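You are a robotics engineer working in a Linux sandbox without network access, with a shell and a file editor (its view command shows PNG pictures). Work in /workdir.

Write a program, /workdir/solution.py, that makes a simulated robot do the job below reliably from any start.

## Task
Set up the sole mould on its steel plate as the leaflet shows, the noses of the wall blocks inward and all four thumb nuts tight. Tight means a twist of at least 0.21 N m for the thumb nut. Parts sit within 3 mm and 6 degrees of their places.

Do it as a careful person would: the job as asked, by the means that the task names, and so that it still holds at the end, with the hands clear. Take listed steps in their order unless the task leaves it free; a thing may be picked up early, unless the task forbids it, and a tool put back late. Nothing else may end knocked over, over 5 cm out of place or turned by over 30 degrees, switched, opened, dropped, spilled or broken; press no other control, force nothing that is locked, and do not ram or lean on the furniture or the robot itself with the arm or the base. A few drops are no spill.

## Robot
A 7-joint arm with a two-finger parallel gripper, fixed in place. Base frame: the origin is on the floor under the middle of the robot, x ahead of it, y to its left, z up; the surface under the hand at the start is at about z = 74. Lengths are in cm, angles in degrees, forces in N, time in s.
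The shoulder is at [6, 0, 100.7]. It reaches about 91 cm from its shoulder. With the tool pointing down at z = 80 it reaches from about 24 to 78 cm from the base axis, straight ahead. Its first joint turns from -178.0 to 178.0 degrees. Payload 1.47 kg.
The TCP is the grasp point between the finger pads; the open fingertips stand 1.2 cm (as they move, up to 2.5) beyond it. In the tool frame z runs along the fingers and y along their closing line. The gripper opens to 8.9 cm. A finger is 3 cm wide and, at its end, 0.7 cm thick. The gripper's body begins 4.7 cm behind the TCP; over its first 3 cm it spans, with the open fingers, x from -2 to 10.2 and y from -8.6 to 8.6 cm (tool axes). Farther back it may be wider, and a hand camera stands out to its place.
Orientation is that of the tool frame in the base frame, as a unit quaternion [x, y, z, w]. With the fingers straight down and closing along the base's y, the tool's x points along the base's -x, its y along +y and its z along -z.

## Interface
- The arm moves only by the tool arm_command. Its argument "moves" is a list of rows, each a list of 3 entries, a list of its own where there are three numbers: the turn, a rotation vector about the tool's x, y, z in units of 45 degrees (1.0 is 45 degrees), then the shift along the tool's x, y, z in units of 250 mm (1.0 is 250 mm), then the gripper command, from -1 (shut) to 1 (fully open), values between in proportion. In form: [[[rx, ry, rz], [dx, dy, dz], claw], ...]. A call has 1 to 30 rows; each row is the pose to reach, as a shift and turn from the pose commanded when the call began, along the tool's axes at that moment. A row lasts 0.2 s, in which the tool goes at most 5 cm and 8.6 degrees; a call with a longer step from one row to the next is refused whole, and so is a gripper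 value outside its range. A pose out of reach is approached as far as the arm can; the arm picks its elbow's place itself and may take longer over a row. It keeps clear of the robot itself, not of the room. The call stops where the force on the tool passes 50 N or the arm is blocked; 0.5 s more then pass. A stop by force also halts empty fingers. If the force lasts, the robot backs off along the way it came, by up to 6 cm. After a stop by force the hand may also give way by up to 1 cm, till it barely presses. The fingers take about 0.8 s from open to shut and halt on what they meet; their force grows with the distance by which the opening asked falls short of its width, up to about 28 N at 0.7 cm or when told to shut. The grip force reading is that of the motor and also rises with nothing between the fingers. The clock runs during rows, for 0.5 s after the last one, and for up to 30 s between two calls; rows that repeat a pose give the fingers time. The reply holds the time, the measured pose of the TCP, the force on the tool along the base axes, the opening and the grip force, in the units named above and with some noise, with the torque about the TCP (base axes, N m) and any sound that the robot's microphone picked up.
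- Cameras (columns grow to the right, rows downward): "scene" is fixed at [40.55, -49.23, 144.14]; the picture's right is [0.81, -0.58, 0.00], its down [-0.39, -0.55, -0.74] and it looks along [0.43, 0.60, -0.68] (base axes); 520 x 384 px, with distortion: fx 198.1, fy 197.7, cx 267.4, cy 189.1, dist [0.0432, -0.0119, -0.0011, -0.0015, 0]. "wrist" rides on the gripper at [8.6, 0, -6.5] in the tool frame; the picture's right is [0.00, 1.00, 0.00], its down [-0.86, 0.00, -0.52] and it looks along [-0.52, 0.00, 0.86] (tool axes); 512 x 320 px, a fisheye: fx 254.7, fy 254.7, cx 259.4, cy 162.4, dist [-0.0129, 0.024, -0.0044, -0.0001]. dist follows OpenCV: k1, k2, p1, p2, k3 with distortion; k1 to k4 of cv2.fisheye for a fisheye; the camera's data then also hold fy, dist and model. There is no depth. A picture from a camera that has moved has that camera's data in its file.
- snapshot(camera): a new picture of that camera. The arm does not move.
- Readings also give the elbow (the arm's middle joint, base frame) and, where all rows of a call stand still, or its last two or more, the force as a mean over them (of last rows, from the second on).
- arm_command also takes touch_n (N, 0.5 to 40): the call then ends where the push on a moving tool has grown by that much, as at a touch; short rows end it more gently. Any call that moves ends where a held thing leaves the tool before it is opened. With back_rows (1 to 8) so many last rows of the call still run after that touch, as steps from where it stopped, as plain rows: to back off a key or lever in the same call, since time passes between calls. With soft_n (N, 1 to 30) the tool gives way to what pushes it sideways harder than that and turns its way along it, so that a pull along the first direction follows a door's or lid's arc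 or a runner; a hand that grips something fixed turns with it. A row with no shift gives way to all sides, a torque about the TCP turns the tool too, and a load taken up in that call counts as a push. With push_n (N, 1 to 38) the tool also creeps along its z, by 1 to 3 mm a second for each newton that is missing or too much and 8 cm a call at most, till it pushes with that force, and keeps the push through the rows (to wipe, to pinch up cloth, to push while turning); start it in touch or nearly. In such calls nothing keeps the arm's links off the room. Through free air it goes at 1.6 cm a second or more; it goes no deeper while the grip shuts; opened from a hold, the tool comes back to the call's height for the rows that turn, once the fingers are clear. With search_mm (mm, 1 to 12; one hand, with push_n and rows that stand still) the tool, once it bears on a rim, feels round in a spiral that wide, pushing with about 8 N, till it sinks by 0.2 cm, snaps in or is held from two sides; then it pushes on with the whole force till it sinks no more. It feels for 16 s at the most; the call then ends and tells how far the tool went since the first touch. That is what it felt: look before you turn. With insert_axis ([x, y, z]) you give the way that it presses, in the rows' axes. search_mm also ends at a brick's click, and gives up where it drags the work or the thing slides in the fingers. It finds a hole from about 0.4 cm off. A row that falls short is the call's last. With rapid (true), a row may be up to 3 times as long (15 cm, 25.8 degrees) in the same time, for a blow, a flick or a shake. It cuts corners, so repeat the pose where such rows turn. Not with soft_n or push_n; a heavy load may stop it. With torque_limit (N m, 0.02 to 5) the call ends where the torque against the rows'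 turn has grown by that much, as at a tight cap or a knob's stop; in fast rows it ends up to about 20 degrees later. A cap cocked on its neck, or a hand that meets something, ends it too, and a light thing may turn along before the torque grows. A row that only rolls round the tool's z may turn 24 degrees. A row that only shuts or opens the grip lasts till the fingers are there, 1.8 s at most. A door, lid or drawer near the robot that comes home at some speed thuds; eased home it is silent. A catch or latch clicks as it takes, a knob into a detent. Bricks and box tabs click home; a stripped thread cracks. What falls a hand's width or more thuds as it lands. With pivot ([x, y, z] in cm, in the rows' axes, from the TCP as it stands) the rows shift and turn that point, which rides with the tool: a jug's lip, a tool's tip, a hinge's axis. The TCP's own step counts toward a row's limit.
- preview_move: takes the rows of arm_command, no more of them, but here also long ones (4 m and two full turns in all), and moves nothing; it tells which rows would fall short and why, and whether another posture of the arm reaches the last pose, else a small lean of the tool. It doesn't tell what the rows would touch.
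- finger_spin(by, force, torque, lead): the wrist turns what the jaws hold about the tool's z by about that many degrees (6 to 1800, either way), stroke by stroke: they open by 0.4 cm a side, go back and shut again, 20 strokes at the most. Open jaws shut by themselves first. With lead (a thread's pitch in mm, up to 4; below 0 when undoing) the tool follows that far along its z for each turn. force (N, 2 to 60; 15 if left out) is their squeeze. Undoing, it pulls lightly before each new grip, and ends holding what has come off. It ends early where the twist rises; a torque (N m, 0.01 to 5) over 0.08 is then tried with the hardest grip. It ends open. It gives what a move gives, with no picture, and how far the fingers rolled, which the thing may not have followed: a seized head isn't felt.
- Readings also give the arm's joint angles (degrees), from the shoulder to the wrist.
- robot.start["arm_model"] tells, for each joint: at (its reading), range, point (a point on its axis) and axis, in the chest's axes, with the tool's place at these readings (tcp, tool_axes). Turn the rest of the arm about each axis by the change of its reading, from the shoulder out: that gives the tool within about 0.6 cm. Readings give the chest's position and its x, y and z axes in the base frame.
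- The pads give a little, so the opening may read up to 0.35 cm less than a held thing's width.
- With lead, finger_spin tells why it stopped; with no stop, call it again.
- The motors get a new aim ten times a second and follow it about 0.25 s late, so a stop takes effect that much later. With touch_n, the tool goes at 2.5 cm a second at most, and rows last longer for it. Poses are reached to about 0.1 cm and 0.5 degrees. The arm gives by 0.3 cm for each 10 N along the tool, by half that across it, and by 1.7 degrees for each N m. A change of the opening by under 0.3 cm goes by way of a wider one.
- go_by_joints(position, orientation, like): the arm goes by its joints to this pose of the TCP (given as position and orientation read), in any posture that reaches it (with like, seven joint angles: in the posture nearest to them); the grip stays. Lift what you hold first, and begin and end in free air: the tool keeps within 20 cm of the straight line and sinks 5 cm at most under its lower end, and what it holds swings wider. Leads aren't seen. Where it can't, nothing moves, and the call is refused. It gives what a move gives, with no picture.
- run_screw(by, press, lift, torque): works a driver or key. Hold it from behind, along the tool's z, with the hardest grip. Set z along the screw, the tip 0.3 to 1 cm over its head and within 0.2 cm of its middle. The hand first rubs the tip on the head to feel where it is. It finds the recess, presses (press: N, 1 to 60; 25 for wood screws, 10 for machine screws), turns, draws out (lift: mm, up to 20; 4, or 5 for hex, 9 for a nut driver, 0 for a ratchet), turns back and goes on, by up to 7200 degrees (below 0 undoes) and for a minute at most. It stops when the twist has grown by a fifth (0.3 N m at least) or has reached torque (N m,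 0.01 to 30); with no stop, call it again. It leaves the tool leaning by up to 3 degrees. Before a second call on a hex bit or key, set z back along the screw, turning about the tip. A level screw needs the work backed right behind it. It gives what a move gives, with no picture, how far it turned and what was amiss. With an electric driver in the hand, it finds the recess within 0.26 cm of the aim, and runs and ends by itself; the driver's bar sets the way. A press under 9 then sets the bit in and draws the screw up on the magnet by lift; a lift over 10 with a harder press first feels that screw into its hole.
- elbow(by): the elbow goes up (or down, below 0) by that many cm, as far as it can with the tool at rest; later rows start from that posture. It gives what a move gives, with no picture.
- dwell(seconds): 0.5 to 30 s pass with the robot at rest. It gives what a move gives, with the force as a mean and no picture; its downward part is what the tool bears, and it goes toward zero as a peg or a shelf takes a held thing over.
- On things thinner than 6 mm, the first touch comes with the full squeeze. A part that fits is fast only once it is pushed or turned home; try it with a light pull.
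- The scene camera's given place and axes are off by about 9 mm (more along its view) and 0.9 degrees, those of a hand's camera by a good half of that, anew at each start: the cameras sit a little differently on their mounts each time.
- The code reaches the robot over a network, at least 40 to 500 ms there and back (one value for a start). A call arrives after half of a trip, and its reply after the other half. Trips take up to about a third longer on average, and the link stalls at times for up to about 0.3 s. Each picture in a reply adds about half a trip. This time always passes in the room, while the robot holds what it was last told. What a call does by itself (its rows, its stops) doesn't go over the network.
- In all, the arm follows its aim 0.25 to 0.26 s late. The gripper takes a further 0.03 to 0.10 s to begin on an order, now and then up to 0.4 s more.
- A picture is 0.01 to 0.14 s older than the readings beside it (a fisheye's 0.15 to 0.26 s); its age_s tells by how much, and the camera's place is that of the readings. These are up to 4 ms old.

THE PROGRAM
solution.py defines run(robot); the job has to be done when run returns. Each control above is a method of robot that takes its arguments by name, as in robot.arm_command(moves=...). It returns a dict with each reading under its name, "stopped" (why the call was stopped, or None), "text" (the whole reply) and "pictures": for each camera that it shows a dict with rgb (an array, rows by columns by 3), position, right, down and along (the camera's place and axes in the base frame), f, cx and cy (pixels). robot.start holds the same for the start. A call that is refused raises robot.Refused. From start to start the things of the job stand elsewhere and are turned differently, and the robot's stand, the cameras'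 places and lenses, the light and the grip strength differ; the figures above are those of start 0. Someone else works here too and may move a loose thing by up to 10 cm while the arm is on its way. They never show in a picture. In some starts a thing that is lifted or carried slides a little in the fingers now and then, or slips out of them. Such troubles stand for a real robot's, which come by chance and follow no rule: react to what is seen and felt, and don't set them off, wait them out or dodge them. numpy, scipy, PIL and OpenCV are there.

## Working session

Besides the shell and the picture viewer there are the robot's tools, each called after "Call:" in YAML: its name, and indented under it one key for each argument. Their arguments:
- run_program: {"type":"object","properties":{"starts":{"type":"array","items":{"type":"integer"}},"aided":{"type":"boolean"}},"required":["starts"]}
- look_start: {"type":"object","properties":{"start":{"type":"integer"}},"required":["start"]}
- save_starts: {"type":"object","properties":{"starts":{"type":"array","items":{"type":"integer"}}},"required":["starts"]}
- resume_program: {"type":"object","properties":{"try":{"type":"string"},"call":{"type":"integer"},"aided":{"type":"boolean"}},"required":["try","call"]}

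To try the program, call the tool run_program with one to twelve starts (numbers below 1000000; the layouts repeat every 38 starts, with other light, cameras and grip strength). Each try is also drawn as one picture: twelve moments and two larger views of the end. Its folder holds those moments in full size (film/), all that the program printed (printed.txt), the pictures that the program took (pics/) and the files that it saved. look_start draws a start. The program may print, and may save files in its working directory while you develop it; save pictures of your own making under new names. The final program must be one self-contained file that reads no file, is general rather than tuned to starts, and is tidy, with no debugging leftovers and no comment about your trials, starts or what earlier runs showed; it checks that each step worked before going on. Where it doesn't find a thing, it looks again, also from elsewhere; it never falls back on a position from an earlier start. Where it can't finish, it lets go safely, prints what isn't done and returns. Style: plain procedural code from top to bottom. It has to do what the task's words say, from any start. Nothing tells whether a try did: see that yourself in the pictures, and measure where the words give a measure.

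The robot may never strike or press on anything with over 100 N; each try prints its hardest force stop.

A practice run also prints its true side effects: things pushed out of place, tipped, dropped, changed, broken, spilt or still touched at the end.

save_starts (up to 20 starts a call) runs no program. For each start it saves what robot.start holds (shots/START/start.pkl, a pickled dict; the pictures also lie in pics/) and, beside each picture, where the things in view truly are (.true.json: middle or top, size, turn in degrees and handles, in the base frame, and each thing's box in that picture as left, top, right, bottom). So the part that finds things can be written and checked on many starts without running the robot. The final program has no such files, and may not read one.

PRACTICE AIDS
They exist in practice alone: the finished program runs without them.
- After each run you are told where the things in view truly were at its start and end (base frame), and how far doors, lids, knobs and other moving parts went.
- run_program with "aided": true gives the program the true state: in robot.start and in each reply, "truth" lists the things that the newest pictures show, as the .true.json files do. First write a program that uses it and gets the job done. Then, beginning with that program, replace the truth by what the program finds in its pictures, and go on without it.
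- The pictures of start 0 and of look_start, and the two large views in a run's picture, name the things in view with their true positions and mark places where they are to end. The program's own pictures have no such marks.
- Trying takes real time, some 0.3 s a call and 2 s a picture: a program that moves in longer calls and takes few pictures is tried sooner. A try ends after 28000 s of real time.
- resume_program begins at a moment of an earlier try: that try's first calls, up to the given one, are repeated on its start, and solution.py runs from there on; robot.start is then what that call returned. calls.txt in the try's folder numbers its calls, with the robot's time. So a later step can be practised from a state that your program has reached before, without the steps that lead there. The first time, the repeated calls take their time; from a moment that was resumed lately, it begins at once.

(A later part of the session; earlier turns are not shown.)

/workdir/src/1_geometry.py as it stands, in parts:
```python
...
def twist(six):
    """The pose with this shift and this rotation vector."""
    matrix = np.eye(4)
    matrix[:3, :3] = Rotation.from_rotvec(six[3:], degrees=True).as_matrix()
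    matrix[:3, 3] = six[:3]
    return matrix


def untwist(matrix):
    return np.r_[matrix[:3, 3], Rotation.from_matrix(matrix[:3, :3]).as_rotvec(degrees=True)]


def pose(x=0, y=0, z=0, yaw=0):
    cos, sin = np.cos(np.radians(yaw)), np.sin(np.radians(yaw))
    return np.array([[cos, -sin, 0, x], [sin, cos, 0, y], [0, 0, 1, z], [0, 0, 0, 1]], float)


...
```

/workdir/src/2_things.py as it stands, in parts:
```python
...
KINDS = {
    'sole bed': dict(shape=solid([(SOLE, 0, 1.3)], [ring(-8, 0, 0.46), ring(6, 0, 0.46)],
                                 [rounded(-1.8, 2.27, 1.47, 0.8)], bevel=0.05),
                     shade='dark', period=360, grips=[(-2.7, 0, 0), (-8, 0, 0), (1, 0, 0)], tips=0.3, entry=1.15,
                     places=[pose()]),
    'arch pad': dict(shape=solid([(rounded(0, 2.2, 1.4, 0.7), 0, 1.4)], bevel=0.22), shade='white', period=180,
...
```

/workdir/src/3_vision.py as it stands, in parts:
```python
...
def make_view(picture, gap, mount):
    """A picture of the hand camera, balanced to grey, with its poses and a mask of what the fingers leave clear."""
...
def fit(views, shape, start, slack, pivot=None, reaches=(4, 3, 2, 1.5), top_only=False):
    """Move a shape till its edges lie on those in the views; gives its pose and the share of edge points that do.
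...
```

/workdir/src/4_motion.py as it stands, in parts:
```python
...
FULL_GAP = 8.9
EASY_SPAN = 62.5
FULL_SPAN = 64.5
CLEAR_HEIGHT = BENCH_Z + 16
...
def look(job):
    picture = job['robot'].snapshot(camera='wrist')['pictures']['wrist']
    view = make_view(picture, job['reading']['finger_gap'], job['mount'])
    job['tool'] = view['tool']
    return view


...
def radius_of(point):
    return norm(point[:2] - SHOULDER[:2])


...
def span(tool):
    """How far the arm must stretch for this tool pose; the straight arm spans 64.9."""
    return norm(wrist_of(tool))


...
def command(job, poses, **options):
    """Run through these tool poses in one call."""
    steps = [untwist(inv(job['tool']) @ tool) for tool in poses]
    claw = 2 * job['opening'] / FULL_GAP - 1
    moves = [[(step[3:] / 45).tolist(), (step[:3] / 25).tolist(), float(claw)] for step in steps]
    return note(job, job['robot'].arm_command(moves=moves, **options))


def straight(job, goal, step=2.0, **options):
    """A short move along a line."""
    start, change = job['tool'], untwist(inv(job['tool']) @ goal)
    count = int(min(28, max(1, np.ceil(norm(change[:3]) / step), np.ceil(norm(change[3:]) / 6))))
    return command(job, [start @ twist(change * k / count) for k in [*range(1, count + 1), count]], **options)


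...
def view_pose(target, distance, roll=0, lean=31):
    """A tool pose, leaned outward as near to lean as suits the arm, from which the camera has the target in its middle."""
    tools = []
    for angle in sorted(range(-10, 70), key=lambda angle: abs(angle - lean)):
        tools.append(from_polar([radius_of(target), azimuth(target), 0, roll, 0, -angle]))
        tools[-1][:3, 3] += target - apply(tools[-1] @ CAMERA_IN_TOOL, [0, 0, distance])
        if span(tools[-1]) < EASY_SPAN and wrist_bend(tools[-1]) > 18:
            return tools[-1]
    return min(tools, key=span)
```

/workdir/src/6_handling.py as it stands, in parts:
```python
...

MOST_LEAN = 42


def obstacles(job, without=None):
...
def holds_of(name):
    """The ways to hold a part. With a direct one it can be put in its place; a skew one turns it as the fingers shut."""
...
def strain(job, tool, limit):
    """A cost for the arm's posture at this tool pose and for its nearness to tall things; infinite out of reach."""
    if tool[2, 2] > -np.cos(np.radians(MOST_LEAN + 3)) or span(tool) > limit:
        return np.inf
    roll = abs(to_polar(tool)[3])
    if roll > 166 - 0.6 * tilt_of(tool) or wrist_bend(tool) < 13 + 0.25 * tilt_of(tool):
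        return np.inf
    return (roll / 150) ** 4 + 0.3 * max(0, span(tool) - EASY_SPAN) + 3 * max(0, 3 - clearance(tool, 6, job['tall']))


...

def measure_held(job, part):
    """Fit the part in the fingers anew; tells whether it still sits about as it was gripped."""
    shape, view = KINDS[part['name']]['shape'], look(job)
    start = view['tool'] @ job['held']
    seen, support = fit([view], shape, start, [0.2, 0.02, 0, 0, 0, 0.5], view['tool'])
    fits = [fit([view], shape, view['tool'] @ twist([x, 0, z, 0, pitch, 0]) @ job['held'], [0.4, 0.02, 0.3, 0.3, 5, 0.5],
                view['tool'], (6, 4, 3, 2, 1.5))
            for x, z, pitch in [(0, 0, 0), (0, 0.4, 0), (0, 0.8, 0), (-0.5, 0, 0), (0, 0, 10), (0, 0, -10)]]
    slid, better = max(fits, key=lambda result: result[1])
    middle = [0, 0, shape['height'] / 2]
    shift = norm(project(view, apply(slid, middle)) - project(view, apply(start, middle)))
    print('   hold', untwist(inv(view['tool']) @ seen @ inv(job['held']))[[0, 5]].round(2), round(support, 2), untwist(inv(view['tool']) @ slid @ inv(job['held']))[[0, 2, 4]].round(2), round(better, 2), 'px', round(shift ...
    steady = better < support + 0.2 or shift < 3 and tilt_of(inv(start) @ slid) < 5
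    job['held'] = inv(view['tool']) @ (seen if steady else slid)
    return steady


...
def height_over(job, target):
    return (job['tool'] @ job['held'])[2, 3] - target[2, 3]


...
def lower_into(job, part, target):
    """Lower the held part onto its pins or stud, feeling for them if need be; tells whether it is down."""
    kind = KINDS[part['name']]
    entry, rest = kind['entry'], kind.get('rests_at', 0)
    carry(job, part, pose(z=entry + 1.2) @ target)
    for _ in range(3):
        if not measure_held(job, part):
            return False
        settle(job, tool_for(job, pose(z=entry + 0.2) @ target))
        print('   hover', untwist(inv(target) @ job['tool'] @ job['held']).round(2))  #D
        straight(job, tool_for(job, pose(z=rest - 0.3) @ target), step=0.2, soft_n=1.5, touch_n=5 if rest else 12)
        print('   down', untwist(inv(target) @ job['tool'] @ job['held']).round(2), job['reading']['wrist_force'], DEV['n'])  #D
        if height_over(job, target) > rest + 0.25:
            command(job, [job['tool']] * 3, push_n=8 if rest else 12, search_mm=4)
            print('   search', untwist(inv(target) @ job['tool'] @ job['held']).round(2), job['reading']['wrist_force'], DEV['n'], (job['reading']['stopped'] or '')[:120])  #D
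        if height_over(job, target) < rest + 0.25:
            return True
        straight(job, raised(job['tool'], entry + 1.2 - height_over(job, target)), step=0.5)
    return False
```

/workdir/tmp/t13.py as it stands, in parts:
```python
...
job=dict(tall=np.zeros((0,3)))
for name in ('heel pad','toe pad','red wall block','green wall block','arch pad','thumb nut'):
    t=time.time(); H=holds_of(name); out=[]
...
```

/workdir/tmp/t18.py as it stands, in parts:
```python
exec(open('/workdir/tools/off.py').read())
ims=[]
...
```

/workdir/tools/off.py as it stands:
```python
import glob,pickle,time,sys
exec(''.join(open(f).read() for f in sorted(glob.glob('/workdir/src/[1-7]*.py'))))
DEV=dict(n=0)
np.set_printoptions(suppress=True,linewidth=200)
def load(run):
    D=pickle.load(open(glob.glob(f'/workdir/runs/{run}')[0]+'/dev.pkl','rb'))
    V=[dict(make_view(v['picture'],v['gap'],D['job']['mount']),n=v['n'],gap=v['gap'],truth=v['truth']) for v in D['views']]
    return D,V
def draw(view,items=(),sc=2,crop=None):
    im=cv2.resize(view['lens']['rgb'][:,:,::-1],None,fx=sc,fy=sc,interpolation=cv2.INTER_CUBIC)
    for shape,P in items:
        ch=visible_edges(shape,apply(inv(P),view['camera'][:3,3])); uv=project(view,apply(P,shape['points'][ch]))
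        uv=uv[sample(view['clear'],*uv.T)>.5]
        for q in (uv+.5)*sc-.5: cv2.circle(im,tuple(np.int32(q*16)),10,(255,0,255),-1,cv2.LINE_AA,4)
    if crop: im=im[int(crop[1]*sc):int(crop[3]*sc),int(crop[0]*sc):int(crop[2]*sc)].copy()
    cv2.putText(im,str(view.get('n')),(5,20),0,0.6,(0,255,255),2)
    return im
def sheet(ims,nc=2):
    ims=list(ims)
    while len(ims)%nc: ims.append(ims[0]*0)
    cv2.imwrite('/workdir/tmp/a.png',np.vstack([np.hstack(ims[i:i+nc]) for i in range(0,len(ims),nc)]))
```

```bash
cd /workdir && cat > tmp/t20.py <<'E'
exec(open('/workdir/tools/off.py').read())
import os
for d in sorted(glob.glob('runs/01[45]_*')):
    if not os.path.exists(d+'/dev.pkl'): continue
    D=pickle.load(open(d+'/dev.pkl','rb')); J=D['job']
    names={}
    for (n,c) in D['truth']: names.setdefault(n,[]).append(c)
    print(d, {n:len(c) for n,c in names.items() if n not in KINDS})
    hold=[w for w in holds_of('thumb nut') if w['direct']][0]['hold']
    print('   posts', [(round(radius_of((J['plate']@p)[:3,3]),1), round(span(J['plate']@p@hold),1)) for p in KINDS['thumb nut']['places']])
E
python3 tmp/t20.py; grep -h -A7 SLIPPED runs/01[45]_*/log.txt | cut -c1-170 | grep -v "FIND\|measure\|at grasp\|held"
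```

```text
runs/014_start12 {'mould plate': 1}
   posts [(np.float64(59.0), np.float64(51.7)), (np.float64(62.9), np.float64(55.6)), (np.float64(45.0), np.float64(37.9)), (np.float64(50.1), np.float64(42.9))]
runs/014_start5 {'mould plate': 1}
   posts [(np.float64(57.2), np.float64(50.0)), (np.float64(60.2), np.float64(52.9)), (np.float64(71.2), np.float64(63.9)), (np.float64(73.6), np.float64(66.3))]
runs/015_start0 {'mould plate': 1}
   posts [(np.float64(66.6), np.float64(59.3)), (np.float64(68.2), np.float64(60.9)), (np.float64(52.6), np.float64(45.4)), (np.float64(54.6), np.float64(47.4))]
runs/015_start1 {'mould plate': 1}
   posts [(np.float64(70.9), np.float64(63.6)), (np.float64(70.1), np.float64(62.7)), (np.float64(57.2), np.float64(49.9)), (np.float64(56.1), np.float64(48.9))]
runs/015_start13 {'mould plate': 1}
   posts [(np.float64(47.4), np.float64(40.3)), (np.float64(53.0), np.float64(45.8)), (np.float64(61.3), np.float64(54.0)), (np.float64(65.7), np.float64(58.4))]
runs/015_start14 {'mould plate': 1}
   posts [(np.float64(59.9), np.float64(52.6)), (np.float64(54.9), np.float64(47.7)), (np.float64(47.6), np.float64(40.4)), (np.float64(41.1), np.float64(34.0))]
runs/015_start2 {'mould plate': 1}
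   posts [(np.float64(49.6), np.float64(42.4)), (np.float64(47.6), np.float64(40.4)), (np.float64(63.1), np.float64(55.9)), (np.float64(61.6), np.float64(54.3))]
runs/015_start3 {'mould plate': 1}
   posts [(np.float64(53.2), np.float64(46.0)), (np.float64(52.2), np.float64(45.0)), (np.float64(39.7), np.float64(32.6)), (np.float64(38.3), np.float64(31.2))]
runs/015_start4 {'mould plate': 1}
   posts [(np.float64(59.7), np.float64(52.4)), (np.float64(60.7), np.float64(53.5)), (np.float64(45.8), np.float64(38.6)), (np.float64(47.1), np.float64(40.0))]
runs/015_start6 {'mould plate': 1}
   posts [(np.float64(67.5), np.float64(60.2)), (np.float64(65.7), np.float64(58.5)), (np.float64(53.9), np.float64(46.7)), (np.float64(51.8), np.float64(44.6))]
runs/015_start7 {'mould plate': 1}
   posts [(np.float64(54.2), np.float64(46.9)), (np.float64(55.5), np.float64(48.3)), (np.float64(40.2), np.float64(33.2)), (np.float64(42.1), np.float64(35.0))]
toe pad [56.5 -2.1 74. ] r 50.6 tilt 0 ((1.5, 0, 90), 180, 0, 0, 0) 0.3 direct 149
   hold [ 0.01 -0.04] 0.58 [ 0.04 -0.08 -0.41] 0.8 px 0.8 163 4.73 TRUE [-0.1 -0.  -0. ] yaw -1 tilt 0
--
heel pad [31.4 67.6 74. ] r 72.2 tilt 0 ((-1.5, 0, 90), 0, 12, 0, 0) 3.6 direct 102
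   hold [ 0.09 -0.33] 0.32 [ 0.16 -0.09  1.63] 0.71 px 2.6 117 4.53 TRUE [ 0.1 -0.2  0. ] yaw 0 tilt 2
--
toe pad [86.6 16.2 74. ] r 82.2 tilt 0 ((-0.9, -3.8, 32), 180, 30, 0, 0) 17.2 fetch 129
   hold [-0.01  0.14] 0.76 [ 0.02 -0.03 -0.25] 0.78 px 0.3 144 3.92 TRUE [-0.  -0.1 -0.1] yaw -0 tilt 0
--
   ANYHOW toe pad [ 58.5   7.5  75.6  -0.   -2.  -17.1] tilt 2 [(0.71, 0.79), (0.71, 0.79), (0.71, 0.79), (0.71, 0.79), (0.14, 0.23), (0.16, 0.26), (0.13, 0.27), (0.68, 0
toe pad [58.5  7.5 75.6] r 53.1 tilt 2 ((1.5, 0, 90), 180, 0, 0, 0) 13.1 fetch 168
--
red wall block [ 63.8 -11.8  74. ] r 59.0 tilt 0 ((0, 0, 90), 180, 0, 0, 0) 0.1 direct 243
   hold [ 0.   -0.03] 0.88 [ 0.06 -0.07  0.33] 0.9 px 0.2 257 5.28 TRUE [ 0.1  0.  -0. ] yaw -1 tilt 1
--
   untwine [  7.  38.  20.  77. -15.  58. -57.] [ 21.  38.   0.  77.   0.  57. -65.] [ 20.  36.   1.  78.  -1.  56. -64.] 257
   ANYHOW blue wall block [ 71.5   3.1  76.  -75.7  52.2 -56.3] tilt 87 [(0.64, 0.84), (0.62, 0.78), (0.6, 0.66), (0.61, 0.67), (0.63, 0.77), (0.55, 0.63), (0.57, 0.7), (
blue wall block [71.5  3.1 76. ] r 65.6 tilt 87 ((0, 0, 90), 180, 78, 0, 0) 25.0 fetch 258
--
   ANYHOW slotted cover [ 58.9  48.6  78.2  -0.8  -1.9 124.7] tilt 2 [(0.7, 0.91), (0.7, 0.91), (0.7, 0.91), (0.7, 0.91), (0.68, 0.91), (-0.01, 0.15), (0.03, 0.15), (0.7,
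slotted cover [58.9 48.6 78.2] r 71.8 tilt 2 ((0, 0, 0), 180, 0, 0, 0) 14.3 fetch 417
--
   untwine [ 34.  20. -20. 105.  10.  48.  58.] [ 16.  20.   0. 105.   0.  47.  64.] [ 15.  18.   1. 105.   0.  47.  64.] 542
thumb nut [55.4  7.2 74. ] r 49.9 tilt 0 ((0, 0, 0), 180, 0, 0, 0) -2.7 direct 543
--
blue wall block [ 40.9 -41.6  74. ] r 54.3 tilt 0 ((0, 0, 90), 0, 0, 0, 0) 0.2 direct 232
   hold [ 0.   -0.04] 0.83 [ 0.07 -0.08 -0.1 ] 0.98 px 0.5 249 5.38 TRUE [ 0.  -0.1  0. ] yaw 1 tilt 0
```

```bash
cd /workdir && grep -h -A6 SLIPPED runs/01[45]_*/log.txt | grep "SLIPPED\|ANYHOW\|FIND" | cut -c1-150; grep -n "thumb nut \[" -A13 runs/014_start5/log.txt | cut -c1-230 | tail -48
```

```text
   SLIPPED [20.6 -9.8  6.  -0.4  0.2 39.7] 146 stopped in row 8: the held thing left the tool; the commanded pose is now the measured one
   FIND toe pad [([56.5, -2.1, 74.0], 0.54, 0.85)]
   SLIPPED [19.   8.5  6.2 -0.3  0.  88.5] 99 stopped in row 8: the held thing left the tool; the commanded pose is now the measured one
   FIND heel pad [([31.4, 67.6, 74.0], 0.8, 0.77)]
   SLIPPED [31.8 19.1  3.  -0.  -0.  33.3] 126 stopped in row 3: the held thing left the tool; the commanded pose is now the measured one
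   FIND toe pad [([86.6, 16.2, 74.0], 0.81, 0.8)]
   SLIPPED [18.9 -7.2  6.4  0.5  0.1 30. ] 161 stopped in row 9: the held thing left the tool; the commanded pose is now the measured one
   FIND toe pad [([58.4, 7.4, 74.0], 0.7, 0.25)]
   FIND toe pad [([58.4, 7.6, 74.0], 0.68, 0.25)]
   FIND toe pad [([58.2, 7.2, 74.0], 0.62, 0.31)]
   ANYHOW toe pad [ 58.5   7.5  75.6  -0.   -2.  -17.1] tilt 2 [(0.71, 0.79), (0.71, 0.79), (0.71, 0.79), (0.71, 0.79), (0.14, 0.23), (0.16, 0.26), (0
   SLIPPED [ 34.9 -19.9   3.    0.2  -0.2 -75.5] 240 stopped in row 11: the held thing left the tool; the commanded pose is now the measured one
   FIND red wall block [([63.8, -11.8, 74.0], 0.84, 0.9)]
   SLIPPED [ -31.5   -1.     4.2    0.1   -0.1 -158.3] 250 stopped in row 10: the held thing left the tool; the commanded pose is now the measured one
   FIND blue wall block []
   FIND blue wall block [([73.0, 3.6, 74.0], 0.39, 0.34)]
   FIND blue wall block [([73.0, 3.6, 74.0], 0.39, 0.32)]
   ANYHOW blue wall block [ 71.5   3.1  76.  -75.7  52.2 -56.3] tilt 87 [(0.64, 0.84), (0.62, 0.78), (0.6, 0.66), (0.61, 0.67), (0.63, 0.77), (0.55, 0
   SLIPPED [ 0.3 -6.8  3.3 -0.2  0.2  2.2] 410 stopped in row 3: the held thing left the tool; the commanded pose is now the measured one
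   FIND slotted cover [([59.7, 47.6, 75.0], 0.59, 0.39), ([59.8, 51.4, 75.0], 0.53, 0.47), ([46.6, 38.5, 75.0], 0.52, 0.67), ([57.6, 54.4, 75.0], 0.5,
   FIND slotted cover [([58.4, 49.1, 75.0], 0.63, 0.31), ([45.5, 40.1, 75.0], 0.54, 0.51), ([57.2, 55.1, 75.0], 0.47, 0.4), ([47.6, 37.0, 75.0], 0.47,
   FIND slotted cover [([58.7, 48.8, 75.0], 0.53, 0.25), ([46.2, 39.0, 75.0], 0.53, 0.51), ([60.8, 45.3, 75.0], 0.46, 0.25), ([61.9, 49.3, 75.0], 0.42
   ANYHOW slotted cover [ 58.9  48.6  78.2  -0.8  -1.9 124.7] tilt 2 [(0.7, 0.91), (0.7, 0.91), (0.7, 0.91), (0.7, 0.91), (0.68, 0.91), (-0.01, 0.15),
   SLIPPED [ -23.8    6.     5.3    0.5   -0.1 -158.3] 537 stopped in row 7: the held thing left the tool; the commanded pose is now the measured one
   FIND thumb nut [([49.6, 36.0, 74.0], 0.39, 0.42)]
   FIND thumb nut [([55.4, 7.2, 74.0], 0.91, 0.95), ([49.6, 35.9, 74.0], 0.43, 0.41)]
   SLIPPED [ 25.6  -5.4   5.1  -0.4  -0.1 151.7] 229 stopped in row 10: the held thing left the tool; the commanded pose is now the measured one
   FIND blue wall block [([40.9, -41.6, 74.0], 0.8, 0.93)]
```

```bash
cd /workdir && grep -n "slotted cover \[" runs/015_start5/log.txt | head -3; awk 'NR>=165' runs/015_start5/log.txt | cut -c1-200 | grep -v "measure\|at grasp\|FIND" | head -90
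```

```text
161:slotted cover [32.6 59.7 75. ] r 65.4 tilt 0 ((0, 0, 0), 180, 0, 0, 0) 0.1 direct 366
171:slotted cover [62.6 18.7 75. ] r 59.6 tilt 0 ((0, 0, 0), 180, 0, 0, 0) -5.4 direct 388
181:   FIND slotted cover [([59.7, 47.6, 75.0], 0.59, 0.39), ([59.8, 51.4, 75.0], 0.53, 0.47), ([46.6, 38.5, 75.0], 0.52, 0.67), ([57.6, 54.4, 75.0], 0.5, 0.34), ([58.3, 49.5, 74.0], 0.57, 0.34), ([61.5, 48.8, 74.0], 0.55, 0.27), ([46.3, 37.9, 74.0], 0.55, 0.63), ([57.8, 54.0, 74.0], 0.48, 0.34)]
   held [-0.13  0.03  0.01 -0.06 -0.15 -0.02] 0.88 377 3.23 3.16 TRUE [-0.  -0.1  0. ] yaw -0 tilt 0
   hold [-0.   0.1] 0.85 [ 0.01  0.05 -0.33] 0.9 px 0.9 381 3.23 TRUE [ 0.1 -0.1  0. ] yaw 0 tilt 0
   hover [-0.01  0.04  2.17 -0.   -0.21 -0.14]
   down [-0.01 -0.09  0.04 -0.06 -0.11 -0.14] [-2.2, -0.8, 4.5] 385
   placed [-0.02 -0.09 -0.05  0.61  0.35 -0.27] 0.95 [-0.01 -0.09 -0.22] 0.97 388 TRUE [ 0.1 -0.1 -0. ] yaw 0 tilt 0
   placed [-0.02 -0.09 -0.05  0.61  0.35 -0.27] 0.95 [-0.01 -0.09 -0.22] 0.97 388 TRUE [ 0.1 -0.1 -0. ] yaw 0 tilt 0
slotted cover [62.6 18.7 75. ] r 59.6 tilt 0 ((0, 0, 0), 180, 0, 0, 0) -5.4 direct 388
   untwine [ 35.  29. -21.  90.  11.  63. -35.] [ 18.  29.   0.  90.   0.  62. -28.] [ 18.  28.   1.  91.  -1.  62. -28.] 391
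   held [-0.04  0.04  0.02  0.27  0.24  0.04] 0.91 401 3.19 3.16 TRUE [-0.  -0.1  0. ] yaw -0 tilt 0
   hold [0.05 0.03] 0.69 [ 0.01  0.41 -0.67] 0.87 px 6.0 405 3.17 TRUE [ 0.1 -0.   0.4] yaw 0 tilt 1
   hover [-0.03 -0.01  2.23 -0.15  0.31 -0.24]
   down [ 0.02 -0.    0.36  0.1   0.32  0.12] [-0.7, 0.1, 3.4] 409
   ANYHOW slotted cover [ 58.9  48.6  78.2  -0.8  -1.9 124.7] tilt 2 [(0.7, 0.91), (0.7, 0.91), (0.7, 0.91), (0.7, 0.91), (0.68, 0.91), (-0.01, 0.15), (0.03, 0.15), (0.7, 0.9)] 3
slotted cover [58.9 48.6 78.2] r 71.8 tilt 2 ((0, 0, 0), 180, 0, 0, 0) 14.3 fetch 417
   NO GRIP True 0.01 3.16
   ANYHOW slotted cover [ 58.9  48.5  78.1  -0.9  -2.7 124.5] tilt 2 [(0.69, 0.88), (0.69, 0.88), (0.69, 0.88), (0.69, 0.88), (0.68, 0.88), (-0.02, 0.15), (0.0, 0.15), (0.69, 0.88)] 2
slotted cover [58.9 48.5 78.1] r 71.8 tilt 2 ((0, 0, 0), 180, 0, 0, 0) 14.3 fetch 432
   held [ 0.12  0.08 -0.01  0.07 -0.23  0.15] 0.85 441 3.2 3.16 TRUE [ 0.  -0.1 -0.1] yaw 1 tilt 0
   hold [-0.4   0.12] 0.71 [ 0.03 -0.24 -0.1 ] 0.95 px 3.2 446 3.2 TRUE [-0.  -0.  -0.1] yaw 1 tilt 2
   set down [ 0.13  0.08  0.14 -0.1  -0.18  0.28] [47. 35. 77. 75. -1.  0.] 448
slotted cover [44.5 26.4 74. ] r 46.7 tilt 0 ((0, 0, 0), 180, 0, 0, 0) -5.3 direct 450
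   held [0.01 0.03 0.08 0.08 0.22 0.02] 0.9 460 3.21 3.16 TRUE [-0.  0.  0.] yaw 0 tilt 0
   hold [ 0.01 -0.12] 0.89 [ 0.04  0.1  -0.88] 0.87 px 1.8 465 3.21 TRUE [ 0. -0.  0.] yaw 0 tilt 0
   hover [ 0.    0.03  2.24 -0.08  0.09 -0.07]
   down [ 0.01 -0.05  0.02 -0.18  0.04  0.34] [0.0, -0.6, 2.9] 469
   placed [ 0.   -0.02  0.07  1.   -0.24  0.04] 0.95 [-0.03 -0.05 -0.01] 0.94 472 TRUE [ 0. -0. -0.] yaw 0 tilt 0
   placed [-0.02 -0.03  0.05  0.44 -0.22  0.08] 0.88 [-0.04 -0.05  0.09] 0.9 472 TRUE [ 0. -0. -0.] yaw 0 tilt 0
thumb nut [33.2 41.7 74. ] r 49.8 tilt 0 ((0, 0, 105), 180, 0, 0, 0) 0.0 direct 472
   held [-0.04  0.03  0.   -0.05  0.1  -0.09] 0.8 483 2.8 2.69 TRUE [ 0.  -0.1  0.1] yaw 0 tilt 0
   hold [-0.01 -0.  ] 0.85 [-0.04 -0.02  1.32] 0.98 px 0.2 487 2.8 TRUE [-0.  -0.1  0. ] yaw 0 tilt 0
   hover [ 0.    0.05  1.38 -0.11  0.02  0.  ]
   down [-0.01  0.    1.14  0.21 -0.15  0.  ] [-1.4, -0.2, 0.3] 491
   spin [ -0.08   0.05   0.39   0.35   0.92 158.95] 493 4.25 mean force: [-0.04, 0.1, -0.15] / fingers rolled: 1100.0 / strokes: 7
   spin [ -0.07   0.06   0.17   0.85   0.01 158.22] 494 4.12 mean force: [-0.06, 0.1, 0.11] / fingers rolled: 900.0 / strokes: 6
   spin [  0.02  -0.05   0.1    0.16   0.28 -45.07] 495 4.03 mean force: [-0.06, -0.08, -0.06] / fingers rolled: 184.0 / strokes: 4 / stopped: the twist at the wrist rose to the torque asked for
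   placed [-0.05 -0.02 -0.03  0.66  0.12 -0.  ] 0.84 [-0.04 -0.02 -0.  ] 0.82 498 TRUE [-0.1 -0.   0. ] yaw 0 tilt 0
   placed [-0.01  0.04  0.04  1.35 -0.47 -0.  ] 0.89 [-0.03 -0.   -0.  ] 0.86 498 TRUE [-0.1 -0.   0. ] yaw 0 tilt 0
thumb nut [27.1 45.1 74. ] r 49.8 tilt 0 ((0, 0, 120), 180, 0, 0, 0) 0.0 direct 498
   untwine [ 44.  10.  22. 117.  -5.  54.   4.] [ 65.  10.   0. 117.   0.  54.   0.] [ 63.   9.   2. 117.  -1.  54.   1.] 501
   held [-0.02  0.03 -0.06  0.06 -0.1   0.05] 0.83 510 2.74 2.7 TRUE [ 0.1 -0.1 -0. ] yaw 0 tilt 1
   hold [-0. -0.] 0.85 [-0.08  0.02  1.38] 0.94 px 0.1 514 2.74 TRUE [ 0.  -0.1  0. ] yaw 0 tilt 1
   hover [-0.01 -0.05  1.47  0.13  0.34  0.  ]
   down [-0.03 -0.01  1.08 -0.   -0.11  0.  ] [-0.5, 0.3, -1.4] 518
   spin [ -0.07  -0.05   0.41   0.57  -1.32 159.73] 520 3.99 mean force: [-0.14, 0.0, 0.11] / fingers rolled: 1100.0 / strokes: 7
   spin [ -0.08  -0.06   0.13  -0.59  -1.92 159.11] 521 4.01 mean force: [0.16, 0.11, -0.05] / fingers rolled: 900.0 / strokes: 6
   spin [  -0.09   -0.04    0.07    0.9     0.87 -145.43] 522 3.94 mean force: [0.18, 0.13, -0.06] / fingers rolled: 142.0 / strokes: 3 / stopped: the twist at the wrist rose to the torque asked for
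   placed [ 0.02 -0.02  0.08  0.44  0.67 -0.  ] 0.98 [-0.01 -0.   -0.  ] 0.98 525 TRUE [-0.1 -0.   0. ] yaw 0 tilt 0
   placed [ 0.02 -0.    0.08  0.83  0.62  0.  ] 0.92 [-0.02 -0.   -0.  ] 0.91 525 TRUE [-0.1 -0.   0. ] yaw 0 tilt 0
thumb nut [54.9  6.2 74. ] r 49.2 tilt 0 ((0, 0, 60), 180, 0, 0, 0) -2.7 direct 525
   held [-0.07  0.05  0.03  0.22  0.12 -0.04] 0.81 535 2.83 2.7 TRUE [4.7 5.4 0.1] yaw 0 tilt 0
   untwine [ 34.  20. -20. 105.  10.  48.  58.] [ 16.  20.   0. 105.   0.  47.  64.] [ 15.  18.   1. 105.   0.  47.  64.] 542
thumb nut [55.4  7.2 74. ] r 49.9 tilt 0 ((0, 0, 0), 180, 0, 0, 0) -2.7 direct 543
   held [-0.04  0.02  0.02 -0.34  0.11  0.46] 0.77 552 2.62 2.7 TRUE [4.5 6.  0.1] yaw 0 tilt 0
   hold [0.23 0.  ] 0.73 [-0.02  0.2   0.87] 0.96 px 3.2 556 2.62 
   hold [ 0.01 -0.  ] 0.96 [-0.03 -0.    0.96] 0.96 px 0.2 559 2.62 TRUE [-3.   5.6  3.6] yaw 0 tilt 0
   set down [ 0.23 -0.11  0.02  0.05 -0.01 -0.05] [ 56.   8.  77. -13.   0.   1.] 561
thumb nut [60.8  7.3 74. ] r 55.3 tilt 0 ((0, 0, 0), 180, 0, 0, 0) -2.7 direct 563
   held [-0.03  0.04 -0.02 -0.   -0.   -0.18] 0.82 572 2.6 2.7 TRUE [-3.2  5.3  0.1] yaw 0 tilt 0
   hold [-0.01 -0.  ] 0.94 [-0.06  0.02  1.02] 0.96 px 0.1 576 2.57 
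   hover [-0.    0.01  1.38  0.36  0.01  0.1 ]
   down [-0.05  0.02  1.03  0.11 -0.03  0.1 ] [-1.4, -1.0, 0.3] 580
   spin [   0.02    0.07    0.41    0.38   -0.97 -160.7 ] 582 3.93 mean force: [-0.46, -0.27, 0.15] / fingers rolled: 1060.0 / strokes: 7
```

```bash
cd /workdir && tail -22 runs/015_start5/log.txt | cut -c1-200; grep -c . runs/015_start12/log.txt; tail -3 runs/015_start12/log.txt | cut -c1-200
```

```text
   SLIPPED [ -23.8    6.     5.3    0.5   -0.1 -158.3] 537 stopped in row 7: the held thing left the tool; the commanded pose is now the measured one
   FIND thumb nut [([49.6, 36.0, 74.0], 0.39, 0.42)]
   untwine [ 34.  20. -20. 105.  10.  48.  58.] [ 16.  20.   0. 105.   0.  47.  64.] [ 15.  18.   1. 105.   0.  47.  64.] 542
   FIND thumb nut [([55.4, 7.2, 74.0], 0.91, 0.95), ([49.6, 35.9, 74.0], 0.43, 0.41)]
thumb nut [55.4  7.2 74. ] r 49.9 tilt 0 ((0, 0, 0), 180, 0, 0, 0) -2.7 direct 543
   measure [ 0.03 -0.03  0.  ] 0.87 546 TRUE [ 4.5 -6.  -0.1] yaw 0 tilt 0
   measure [-0.07 -0.02  0.  ] 0.79 548 TRUE [ 4.5 -6.  -0.1] yaw 0 tilt 0
   at grasp [ 0.01  0.03 -0.02 -0.11 -0.11 -0.34] None
   held [-0.04  0.02  0.02 -0.34  0.11  0.46] 0.77 552 2.62 2.7 TRUE [4.5 6.  0.1] yaw 0 tilt 0
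   hold [0.23 0.  ] 0.73 [-0.02  0.2   0.87] 0.96 px 3.2 556 2.62 
   hold [ 0.01 -0.  ] 0.96 [-0.03 -0.    0.96] 0.96 px 0.2 559 2.62 TRUE [-3.   5.6  3.6] yaw 0 tilt 0
   set down [ 0.23 -0.11  0.02  0.05 -0.01 -0.05] [ 56.   8.  77. -13.   0.   1.] 561
thumb nut [60.8  7.3 74. ] r 55.3 tilt 0 ((0, 0, 0), 180, 0, 0, 0) -2.7 direct 563
   measure [ 0.33 -0.05 -0.  ] 0.92 567 TRUE [-3.2 -5.5 -0.1] yaw 0 tilt 0
   measure [-0.04 -0.05 -0.  ] 0.79 569 TRUE [-3.2 -5.4 -0.1] yaw 0 tilt 0
   at grasp [-0.03  0.04  0.05  0.02 -0.11  0.18] None
   held [-0.03  0.04 -0.02 -0.   -0.   -0.18] 0.82 572 2.6 2.7 TRUE [-3.2  5.3  0.1] yaw 0 tilt 0
   hold [-0.01 -0.  ] 0.94 [-0.06  0.02  1.02] 0.96 px 0.1 576 2.57 
   hover [-0.    0.01  1.38  0.36  0.01  0.1 ]
   down [-0.05  0.02  1.03  0.11 -0.03  0.1 ] [-1.4, -1.0, 0.3] 580
   search [-0.08  0.02  0.73 -0.34 -1.09 -0.37] [0.4, -0.8, 0.6] 581 stopped in row 3: it sank and bears again, or is held from two sides; the commanded pose is now the measured one
   spin [   0.02    0.07    0.41    0.38   -0.97 -160.7 ] 582 3.93 mean force: [-0.46, -0.27, 0.15] / fingers rolled: 1060.0 / strokes: 7
232
   down [ 0.   -0.07  0.77  0.04  0.02 -0.06] [0.6, -0.2, 0.3] 488
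   spin [   0.07    0.04    0.43   -1.02   -0.66 -170.91] 489 4.09 mean force: [0.09, -0.03, -0.14] / fingers rolled: 1070.0 / strokes: 7
   spin [   0.06    0.05    0.15   -0.91    0.25 -171.17] 490 3.96 mean force: [0.09, 0.14, 0.02] / fingers rolled: 900.0 / strokes: 6
```

```bash
cd /workdir && python3 - <<'E'
import pickle,glob
D=pickle.load(open('runs/015_start0/dev.pkl','rb'))
for n,name,kw,rows,r in D['log']:
    if name=='finger_spin': print({k:v for k,v in r.items() if k!='text'}); break
for d in sorted(glob.glob('runs/015_*/dev.pkl')):
    D=pickle.load(open(d,'rb'))
    print(d,[ (r['wrist_force'][2], bool(r['stopped'])) for n,name,kw,rows,r in D['log'] if 'search_mm' in kw])
E
grep -h LOOSE runs/015_*/log.txt | grep -o "[0-9.]*, [0-9.]*)" | tr -d '),' | sort -k2 -n | head -8;  grep -h LOOSE runs/015_*/log.txt | grep -o "[0-9.]*, [0-9.]*)" | tr -d '),' | sort -k1 -n | head -8
```

```text
{'stopped': None, 't': 650.8, 'position': [46.26, 52.98, 82.27], 'orientation': [-0.459, 0.888, 0.003, 0.009], 'wrist_force': [0.1, -0.1, 0.4], 'mean force': [0.04, -0.05, 0.08], 'torque': [-0.01, -0.01, -0.02], 'finger_gap': 4.02, 'grasp_force': 0.0, 'joint angles': [68.0, 49.0, -23.2, 72.7, 19.7, 61.1, 168.1], 'elbow': [17.45, 22.66, 116.26], 'chest position': [-0.0, 0.0, 100.7], 'chest axes': [[1.0, 0.0, 0.0], [0.0, 1.0, 0.0], [0.0, 0.0, 1.0]], 'fingers rolled': 1090.0, 'strokes': 7}
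runs/015_start0/dev.pkl [(0.2, True), (-0.4, True), (4.8, False), (0.4, True), (0.2, True), (-0.6, True)]
runs/015_start1/dev.pkl [(1.6, True)]
runs/015_start13/dev.pkl [(7.8, False)]
runs/015_start14/dev.pkl [(9.1, False), (8.2, False), (1.8, True), (0.5, True), (0.6, True), (0.5, True), (0.0, True)]
runs/015_start2/dev.pkl [(6.5, False), (8.9, False), (0.7, True)]
runs/015_start3/dev.pkl [(0.6, True), (8.0, False)]
runs/015_start4/dev.pkl [(-0.3, True)]
runs/015_start6/dev.pkl [(0.4, True), (0.5, True), (7.1, False), (8.5, False), (1.2, True), (0.3, True), (-0.2, True), (0.7, True)]
runs/015_start7/dev.pkl [(0.5, True), (1.1, True), (1.2, True), (0.4, True), (1.1, True)]
0.75 0.69
0.78 0.73
0.81 0.73
0.86 0.73
0.74 0.75
0.72 0.78
0.7 0.79
0.79 0.79
0.45 0.91
0.45 0.95
0.54 0.91
0.55 0.81
0.55 0.93
0.56 0.95
0.58 0.96
0.59 0.95
```

```bash
cd /workdir && for s in 0 2 3 6 13 14; do echo == $s; grep -v "measure\|at grasp\|FIND\|untwine" runs/015_start$s/log.txt | grep -B5 -A2 "search \[.*\] [0-9]* $" | cut -c1-170; done
```

```text
== 0
blue wall block [78.5  8.3 74. ] r 73.0 tilt 0 ((0, 0, 90), 180, 6, 0, 0) 1.7 direct 195
   held [-0.01  0.    0.03 -0.36 -0.18  0.33] 0.96 206 5.41 5.38 TRUE [ 0. -0. -0.] yaw -1 tilt 0
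   hold [-0.01 -0.01] 0.99 [ 0.06 -0.08 -0.01] 0.98 px 0.3 211 5.41 TRUE [-0. -0.  0.] yaw -0 tilt 0
   hover [ 0.01  0.01  1.98 -0.06 -0.09 -0.04]
   down [ 0.07  0.04  1.29 -0.05 -0.45 -0.06] [-0.2, -0.9, -0.6] 213
   search [ 0.15 -0.03  0.01 -0.24  0.06  0.58] [2.4, 0.8, 4.8] 214 
   placed [ 0.14 -0.04  0.07 -1.33  0.38  0.61] 0.95 [ 0.15 -0.03  0.21] 0.84 217 TRUE [0.1 0.  0. ] yaw 1 tilt 0
   placed [ 0.12 -0.09  0.02 -1.84  0.97  0.32] 0.85 [ 0.15 -0.04  0.07] 0.78 217 TRUE [0.1 0.  0. ] yaw 1 tilt 0
== 2
arch pad [22.6 63.2 74. ] r 65.3 tilt 0 ((0, 0, 0), 180, 0, 0, 0) 0.2 direct 91
   held [ 0.01  0.02  0.05  0.24  0.09 -0.41] 0.68 101 2.78 2.73 TRUE [ 0.1 -0.  -0. ] yaw -0 tilt 0
   hold [-0.05  0.02] 0.48 [ 0.07 -0.12 -0.44] 0.73 px 0.9 105 2.78 TRUE [ 0.1 -0.1 -0. ] yaw -1 tilt 0
   hover [ 0.01  0.    0.99  0.13 -0.13 -0.13]
   down [-0.06  0.    0.64  0.32 -0.3  -0.13] [-0.6, 0.6, 0.1] 109
   search [ 0.07 -0.    0.01  1.13  0.14  0.08] [-2.2, 11.8, 6.5] 110 
   placed [ 0.13 -0.05  0.12  0.54  1.58  0.24] 1.0 [ 0.04 -0.02  0.39] 0.57 113 TRUE [0.2 0.1 0. ] yaw -0 tilt 0
   placed [ 0.11 -0.03  0.09  0.5   1.69  0.67] 0.71 [ 0.02 -0.03  0.24] 0.51 113 TRUE [0.2 0.1 0. ] yaw -0 tilt 0
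--
thumb nut [25.3 54.5 74. ] r 57.8 tilt 0 ((0, 0, 105), 180, 0, 0, 0) 0.0 direct 390
   held [-0.07  0.    0.07  0.06 -0.1  -0.08] 0.9 403 2.56 2.69 TRUE [0.1 0.  0. ] yaw 0 tilt 0
   hold [-0.03  0.  ] 0.94 [-0.19  0.16  0.15] 0.94 px 0.3 407 2.56 TRUE [ 0.1  0.  -0. ] yaw 0 tilt 0
   hover [ 0.03  0.05  1.43  0.    0.   -0.  ]
   down [ 0.04  0.02  1.11 -0.11  0.03 -0.  ] [0.1, -0.5, -0.5] 410
   search [ 0.04  0.    0.68  1.11  1.   -0.67] [-0.8, 0.7, 8.9] 411 
   spin [  0.03   0.3    0.19   1.21  -1.29 149.44] 412 4.0 mean force: [-0.08, 0.09, -0.43] / fingers rolled: 1110.0 / strokes: 7
   spin [  0.05   0.17  -0.26   1.05  -1.25 149.08] 413 4.0 mean force: [-0.09, 0.09, 0.02] / fingers rolled: 900.0 / strokes: 6
== 3
thumb nut [28.7 34.8 74. ] r 41.6 tilt 0 ((0, 0, 150), 180, 0, 0, 0) 0.0 direct 393
   held [-0.    0.02  0.05 -0.32  0.07  0.05] 0.82 405 2.6 2.7 TRUE [ 0.2 -0.1 -0.1] yaw 0 tilt 1
   hold [-0. -0.] 0.84 [-0.02 -0.08  3.12] 0.94 px 0.1 409 2.6 TRUE [ 0.2  0.  -0. ] yaw 0 tilt 1
   hover [ 0.02  0.08  1.39  0.06 -0.04 -0.23]
   down [ 0.03  0.08  1.11 -0.01 -0.13 -0.11] [-0.2, -0.4, -0.1] 413
   search [ 0.04  0.01  0.69  0.4  -0.17 -0.45] [0.3, -2.2, 8.0] 414 
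   spin [  -0.08   -0.01    0.49   -0.67   -0.5  -149.98] 415 3.94 mean force: [0.04, 0.0, -0.5] / fingers rolled: 1050.0 / strokes: 7
   spin [  -0.09    0.02    0.25   -0.02    0.77 -150.08] 416 4.02 mean force: [0.06, 0.04, 0.01] / fingers rolled: 900.0 / strokes: 6
== 6
red wall block [20.6 48.3 74. ] r 50.5 tilt 0 ((0, 0, 90), 0, 0, 0, 0) 0.2 direct 145
   held [-0.06  0.05  0.08 -0.04  0.11 -0.67] 0.79 154 5.32 5.28 TRUE [ 0.1  0.  -0. ] yaw -1 tilt 0
   hold [0.   0.05] 0.77 [ 0.09 -0.11 -0.29] 0.92 px 0.4 158 5.32 TRUE [ 0.1 -0.   0. ] yaw -1 tilt 0
   hover [ 0.05  0.01  2.01 -0.06 -0.07 -0.02]
   down [-0.01  0.04  0.55  0.24 -0.43  0.08] [0.1, 1.0, -1.8] 162
   search [-0.08 -0.   -0.02  0.1   0.39  1.26] [-3.9, 2.0, 7.1] 163 
   placed [-0.06 -0.02  0.    0.21  0.31  0.51] 1.0 [-0.05 -0.03  0.31] 0.98 166 TRUE [ 0.  -0.1 -0. ] yaw 0 tilt 0
   placed [-0.06 -0.03  0.    0.19  0.31  0.58] 0.89 [-0.05 -0.03  0.33] 0.88 166 TRUE [ 0.  -0.1 -0. ] yaw 0 tilt 0
--
red wall block [72.4  6.2 74. ] r 66.7 tilt 0 ((0, 0, 90), 180, 0, 0, 0) 0.2 direct 184
   held [-0.02  0.01  0.05  0.18  0.18  0.22] 0.76 193 5.28 5.28 TRUE [0.1 0.  0. ] yaw -0 tilt 0
   hold [0.   0.09] 0.74 [ 0.08 -0.11 -0.26] 0.95 px 0.5 197 5.28 TRUE [ 0. -0. -0.] yaw -0 tilt 0
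   hover [ 0.11  0.01  2.   -0.03 -0.18 -0.45]
   down [ 0.03  0.01  1.37  0.07 -0.12  0.06] [-1.3, -0.3, 0.8] 201
   search [ 0.06  0.03  0.   -0.79  0.09 -0.96] [-9.3, 1.3, 8.5] 202 
   placed [-0.02 -0.04 -0.01 -0.57  0.43 -0.75] 0.95 [-0.   -0.01 -0.37] 0.98 205 TRUE [-0.   0.1 -0. ] yaw -1 tilt 0
   placed [-0.02  0.01  0.04 -0.27  0.51 -0.8 ] 0.85 [-0.01 -0.   -0.41] 0.89 205 TRUE [-0.   0.1 -0. ] yaw -1 tilt 0
== 13
thumb nut [48.5 11.4 74. ] r 44.0 tilt 0 ((0, 0, 90), 180, 0, 0, 0) 0.0 direct 343
   held [ 0.01  0.01 -0.07 -0.31 -0.19 -0.27] 0.82 354 2.62 2.7 TRUE [ 0.2 -0.  -0. ] yaw 0 tilt 0
   hold [-0.01 -0.  ] 0.96 [-0.04 -0.03  1.59] 1.0 px 0.1 358 2.62 TRUE [ 0.1 -0.1  0.1] yaw 0 tilt 0
   hover [-0.04 -0.03  1.44  0.   -0.    0.  ]
   down [-0.05 -0.01  1.09  0.   -0.    0.  ] [-0.5, -1.1, 0.2] 362
   search [-0.04 -0.06  0.68  0.75  0.17 -0.81] [-0.9, 0.2, 7.8] 363 
   spin [  -0.07    0.03    0.38   -0.25    1.05 -150.51] 364 4.05 mean force: [-0.18, 0.0, 0.07] / fingers rolled: 1050.0 / strokes: 7
   spin [  -0.05   -0.      0.18    0.81    0.8  -150.51] 365 4.05 mean force: [-0.08, 0.29, 0.12] / fingers rolled: 900.0 / strokes: 6
== 14
sole bed [35.3 11.1 74. ] r 31.3 tilt 0 ((-2.7, 0, 0), 0, 0, 0, 0) 0.2 direct 43
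   held [ 0.06  0.02 -0.   -0.09  0.24 -0.09] 0.77 55 5.57 5.21 TRUE [ 0.1 -0.  -0.1] yaw -1 tilt 0
   hold [-0.    0.07] 0.79 [ 0.03 -0.04  0.44] 0.81 px 0.2 60 5.57 TRUE [-0.1 -0.  -0. ] yaw -0 tilt 0
   hover [-0.01  0.05  1.34 -0.06  0.07 -0.03]
   down [ 0.05  0.04  0.71 -0.13 -0.02 -0.03] [-0.6, 0.1, -1.8] 63
   search [-0.22  0.08  0.01 -0.23  0.22  0.54] [-1.8, 1.2, 9.1] 64 
   placed [ 0.08 -0.   -0.09  1.09 -0.5   0.14] 0.84 [0.05 0.01 0.14] 0.86 67 TRUE [ 0.2 -0.  -0. ] yaw -0 tilt 0
   placed [ 0.08 -0.   -0.09  1.09 -0.5   0.14] 0.84 [0.05 0.01 0.14] 0.86 67 TRUE [ 0.2 -0.  -0. ] yaw -0 tilt 0
--
heel pad [59.9 44.8 74. ] r 70.1 tilt 0 ((-1.5, 0, 90), 0, 0, 0, 0) 2.9 direct 89
   held [-0.04  0.04  0.03 -0.05  0.1   0.04] 0.65 100 4.54 4.43 TRUE [-0.1 -0.1 -0. ] yaw -0 tilt 0
   hold [ 0.02 -0.09] 0.59 [ 0.05 -0.09 -0.1 ] 0.73 px 0.6 105 4.54 TRUE [-0.1 -0.1 -0. ] yaw -1 tilt 0
   hover [ 0.04 -0.04  2.55  0.26 -0.27 -0.05]
   down [ 0.07 -0.06  1.88 -0.19 -0.3   0.07] [0.0, -0.2, -1.0] 107
   search [ 0.13 -0.04 -0.03  0.01  0.06 -0.85] [-3.9, 3.2, 8.2] 108 
   placed [ 0.11 -0.1   0.12  0.21 -0.14 -1.67] 0.83 [ 0.09  0.02 -1.08] 0.8 111 TRUE [ 0.2 -0.   0. ] yaw -1 tilt 0
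   placed [ 0.09 -0.07  0.08  0.53  0.22 -1.28] 0.81 [ 0.08 -0.07 -0.84] 0.72 111 TRUE [ 0.2 -0.   0. ] yaw -1 tilt 0
```

```bash
cd /workdir && cp -r src src_015 && python3 - <<'E'
import re
def sub(path, old, new):
    s=open(path).read(); assert s.count(old)==1,(path,old,s.count(old)); open(path,'w').write(s.replace(old,new))
def subfun(path, name, new):
    s=open(path).read()
    m=re.search(r'^def %s\(.*?(?=^\n\n(?:def |@|# ---)|\Z)'%name, s, re.S|re.M); assert m,name
    open(path,'w').write(s[:m.start()]+new.lstrip('\n')+s[m.end():])

sub('src/4_motion.py',"EASY_SPAN = 62.5\n","LEAST_SPAN = 15.5\nEASY_SPAN = 62.5\n")
sub('src/4_motion.py',"if span(tools[-1]) < EASY_SPAN and","if LEAST_SPAN + 5 < span(tools[-1]) < EASY_SPAN and")
sub('src/4_motion.py',"    return min(tools, key=span)","    return min(tools, key=lambda tool: abs(span(tool) - 45))")
sub('src/6_handling.py',"or span(tool) > limit:","or not LEAST_SPAN < span(tool) < limit + 0.001:")

subfun('src/6_handling.py','measure_held','''
def measure_held(job, part):
    """See whether the held part has slid or swung in the fingers; tells whether it can still be put in its place."""
    shape, view = KINDS[part['name']]['shape'], look(job)
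    _, support = fit([view], shape, view['tool'] @ job['held'], [0.02, 0, 0, 0, 0, 0], view['tool'], (1.5,))
    fits = [fit([view], shape, view['tool'] @ twist([0, 0, z, 0, pitch, 0]) @ job['held'], [0.02, 0.02, 0.3, 0.3, 3, 0.5],
                view['tool'], (6, 4, 3, 2, 1.5))
            for z, pitch in [(0, 0), (0.4, 0), (0.8, 0), (0, 10), (0, -10)]]
    slid, better = max(fits, key=lambda result: result[1])
    change = untwist(inv(view['tool']) @ slid @ inv(job['held']))
    print('   hold', round(support, 2), change[[2, 4]].round(2), round(better, 2), DEV['n'], job['reading']['finger_gap'], true_offset(part['name'], view['tool'] @ job['held'], view['tool']))  #D
    if better > support + 0.2 and (abs(change[2]) > 0.17 or abs(change[4]) > 4):
        job['held'] = inv(view['tool']) @ slid
        return better > 0.55 and abs(change[4]) < 6
    return support > 0.3 or better > 0.4
''')
sub('src/6_handling.py',"""            command(job, [job['tool']] * 3, push_n=8 if rest else 12, search_mm=4)
""","""            push = command(job, [job['tool']] * 3, push_n=8 if rest else 12, search_mm=4)['wrist_force'][2]
""")
sub('src/6_handling.py',"""        if height_over(job, target) < rest + 0.25:
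            return True
""","""            if push > 3:
                straight(job, pose(z=ARM_GIVE * (push - 2)) @ job['tool'])
        if height_over(job, target) < rest + 0.25:
            return True
""")
sub('src/6_handling.py',"MOST_LEAN = 42\n","MOST_LEAN = 42\nARM_GIVE = 0.03\n")
E
cat > tmp/t21.py <<'E'
exec(open('/workdir/tools/off.py').read())
import os,re
true_offset=lambda *a:''
import io,contextlib
for d in sorted(glob.glob('runs/01[45]_*')):
    if not os.path.exists(d+'/dev.pkl'): continue
    D=pickle.load(open(d+'/dev.pkl','rb')); J=D['job']; name=None
    for line in open(d+'/log.txt'):
        for k in KINDS:
            if line.startswith(k+' ['): name=k
        m=re.match(r'   hold .* px \S+ (\d+) \S+ ?(.*)',line)
        if m:
            v=[v for v in D['views'] if v['n']==int(m[1])][0]
            view=make_view(v['picture'],v['gap'],J['mount']); look=lambda job:view
            job=dict(held=v['held'],reading=dict(finger_gap=v['gap']))
            f=io.StringIO()
            with contextlib.redirect_stdout(f): ok=measure_held(job,dict(name=name))
            ch=job['held'] is not v['held']
            t=re.search(r'\[(.*?)\]',m[2]); tz=abs(float(t[1].split()[2])) if t else 0
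            if ch or not ok or tz>0.15: print(d[5:],name,m[1],f.getvalue().strip(),'ok',ok,'changed',ch,m[2])
E
time python3 tmp/t21.py
```

```text
014_start5 toe pad 140 hold 0.3 [-0.38  6.56] 0.76 0 3.87 ok False changed True TRUE [-0.2 -0.1 -0.1] yaw 1 tilt 0
015_start2 toe pad 148 hold 0.09 [ 0.22 -9.34] 0.53 0 2.59 ok False changed True TRUE [-0.4  0.1 -0.1] yaw 5 tilt 3
real	1m2.446s
user	0m57.384s
sys	0m0.699s
```

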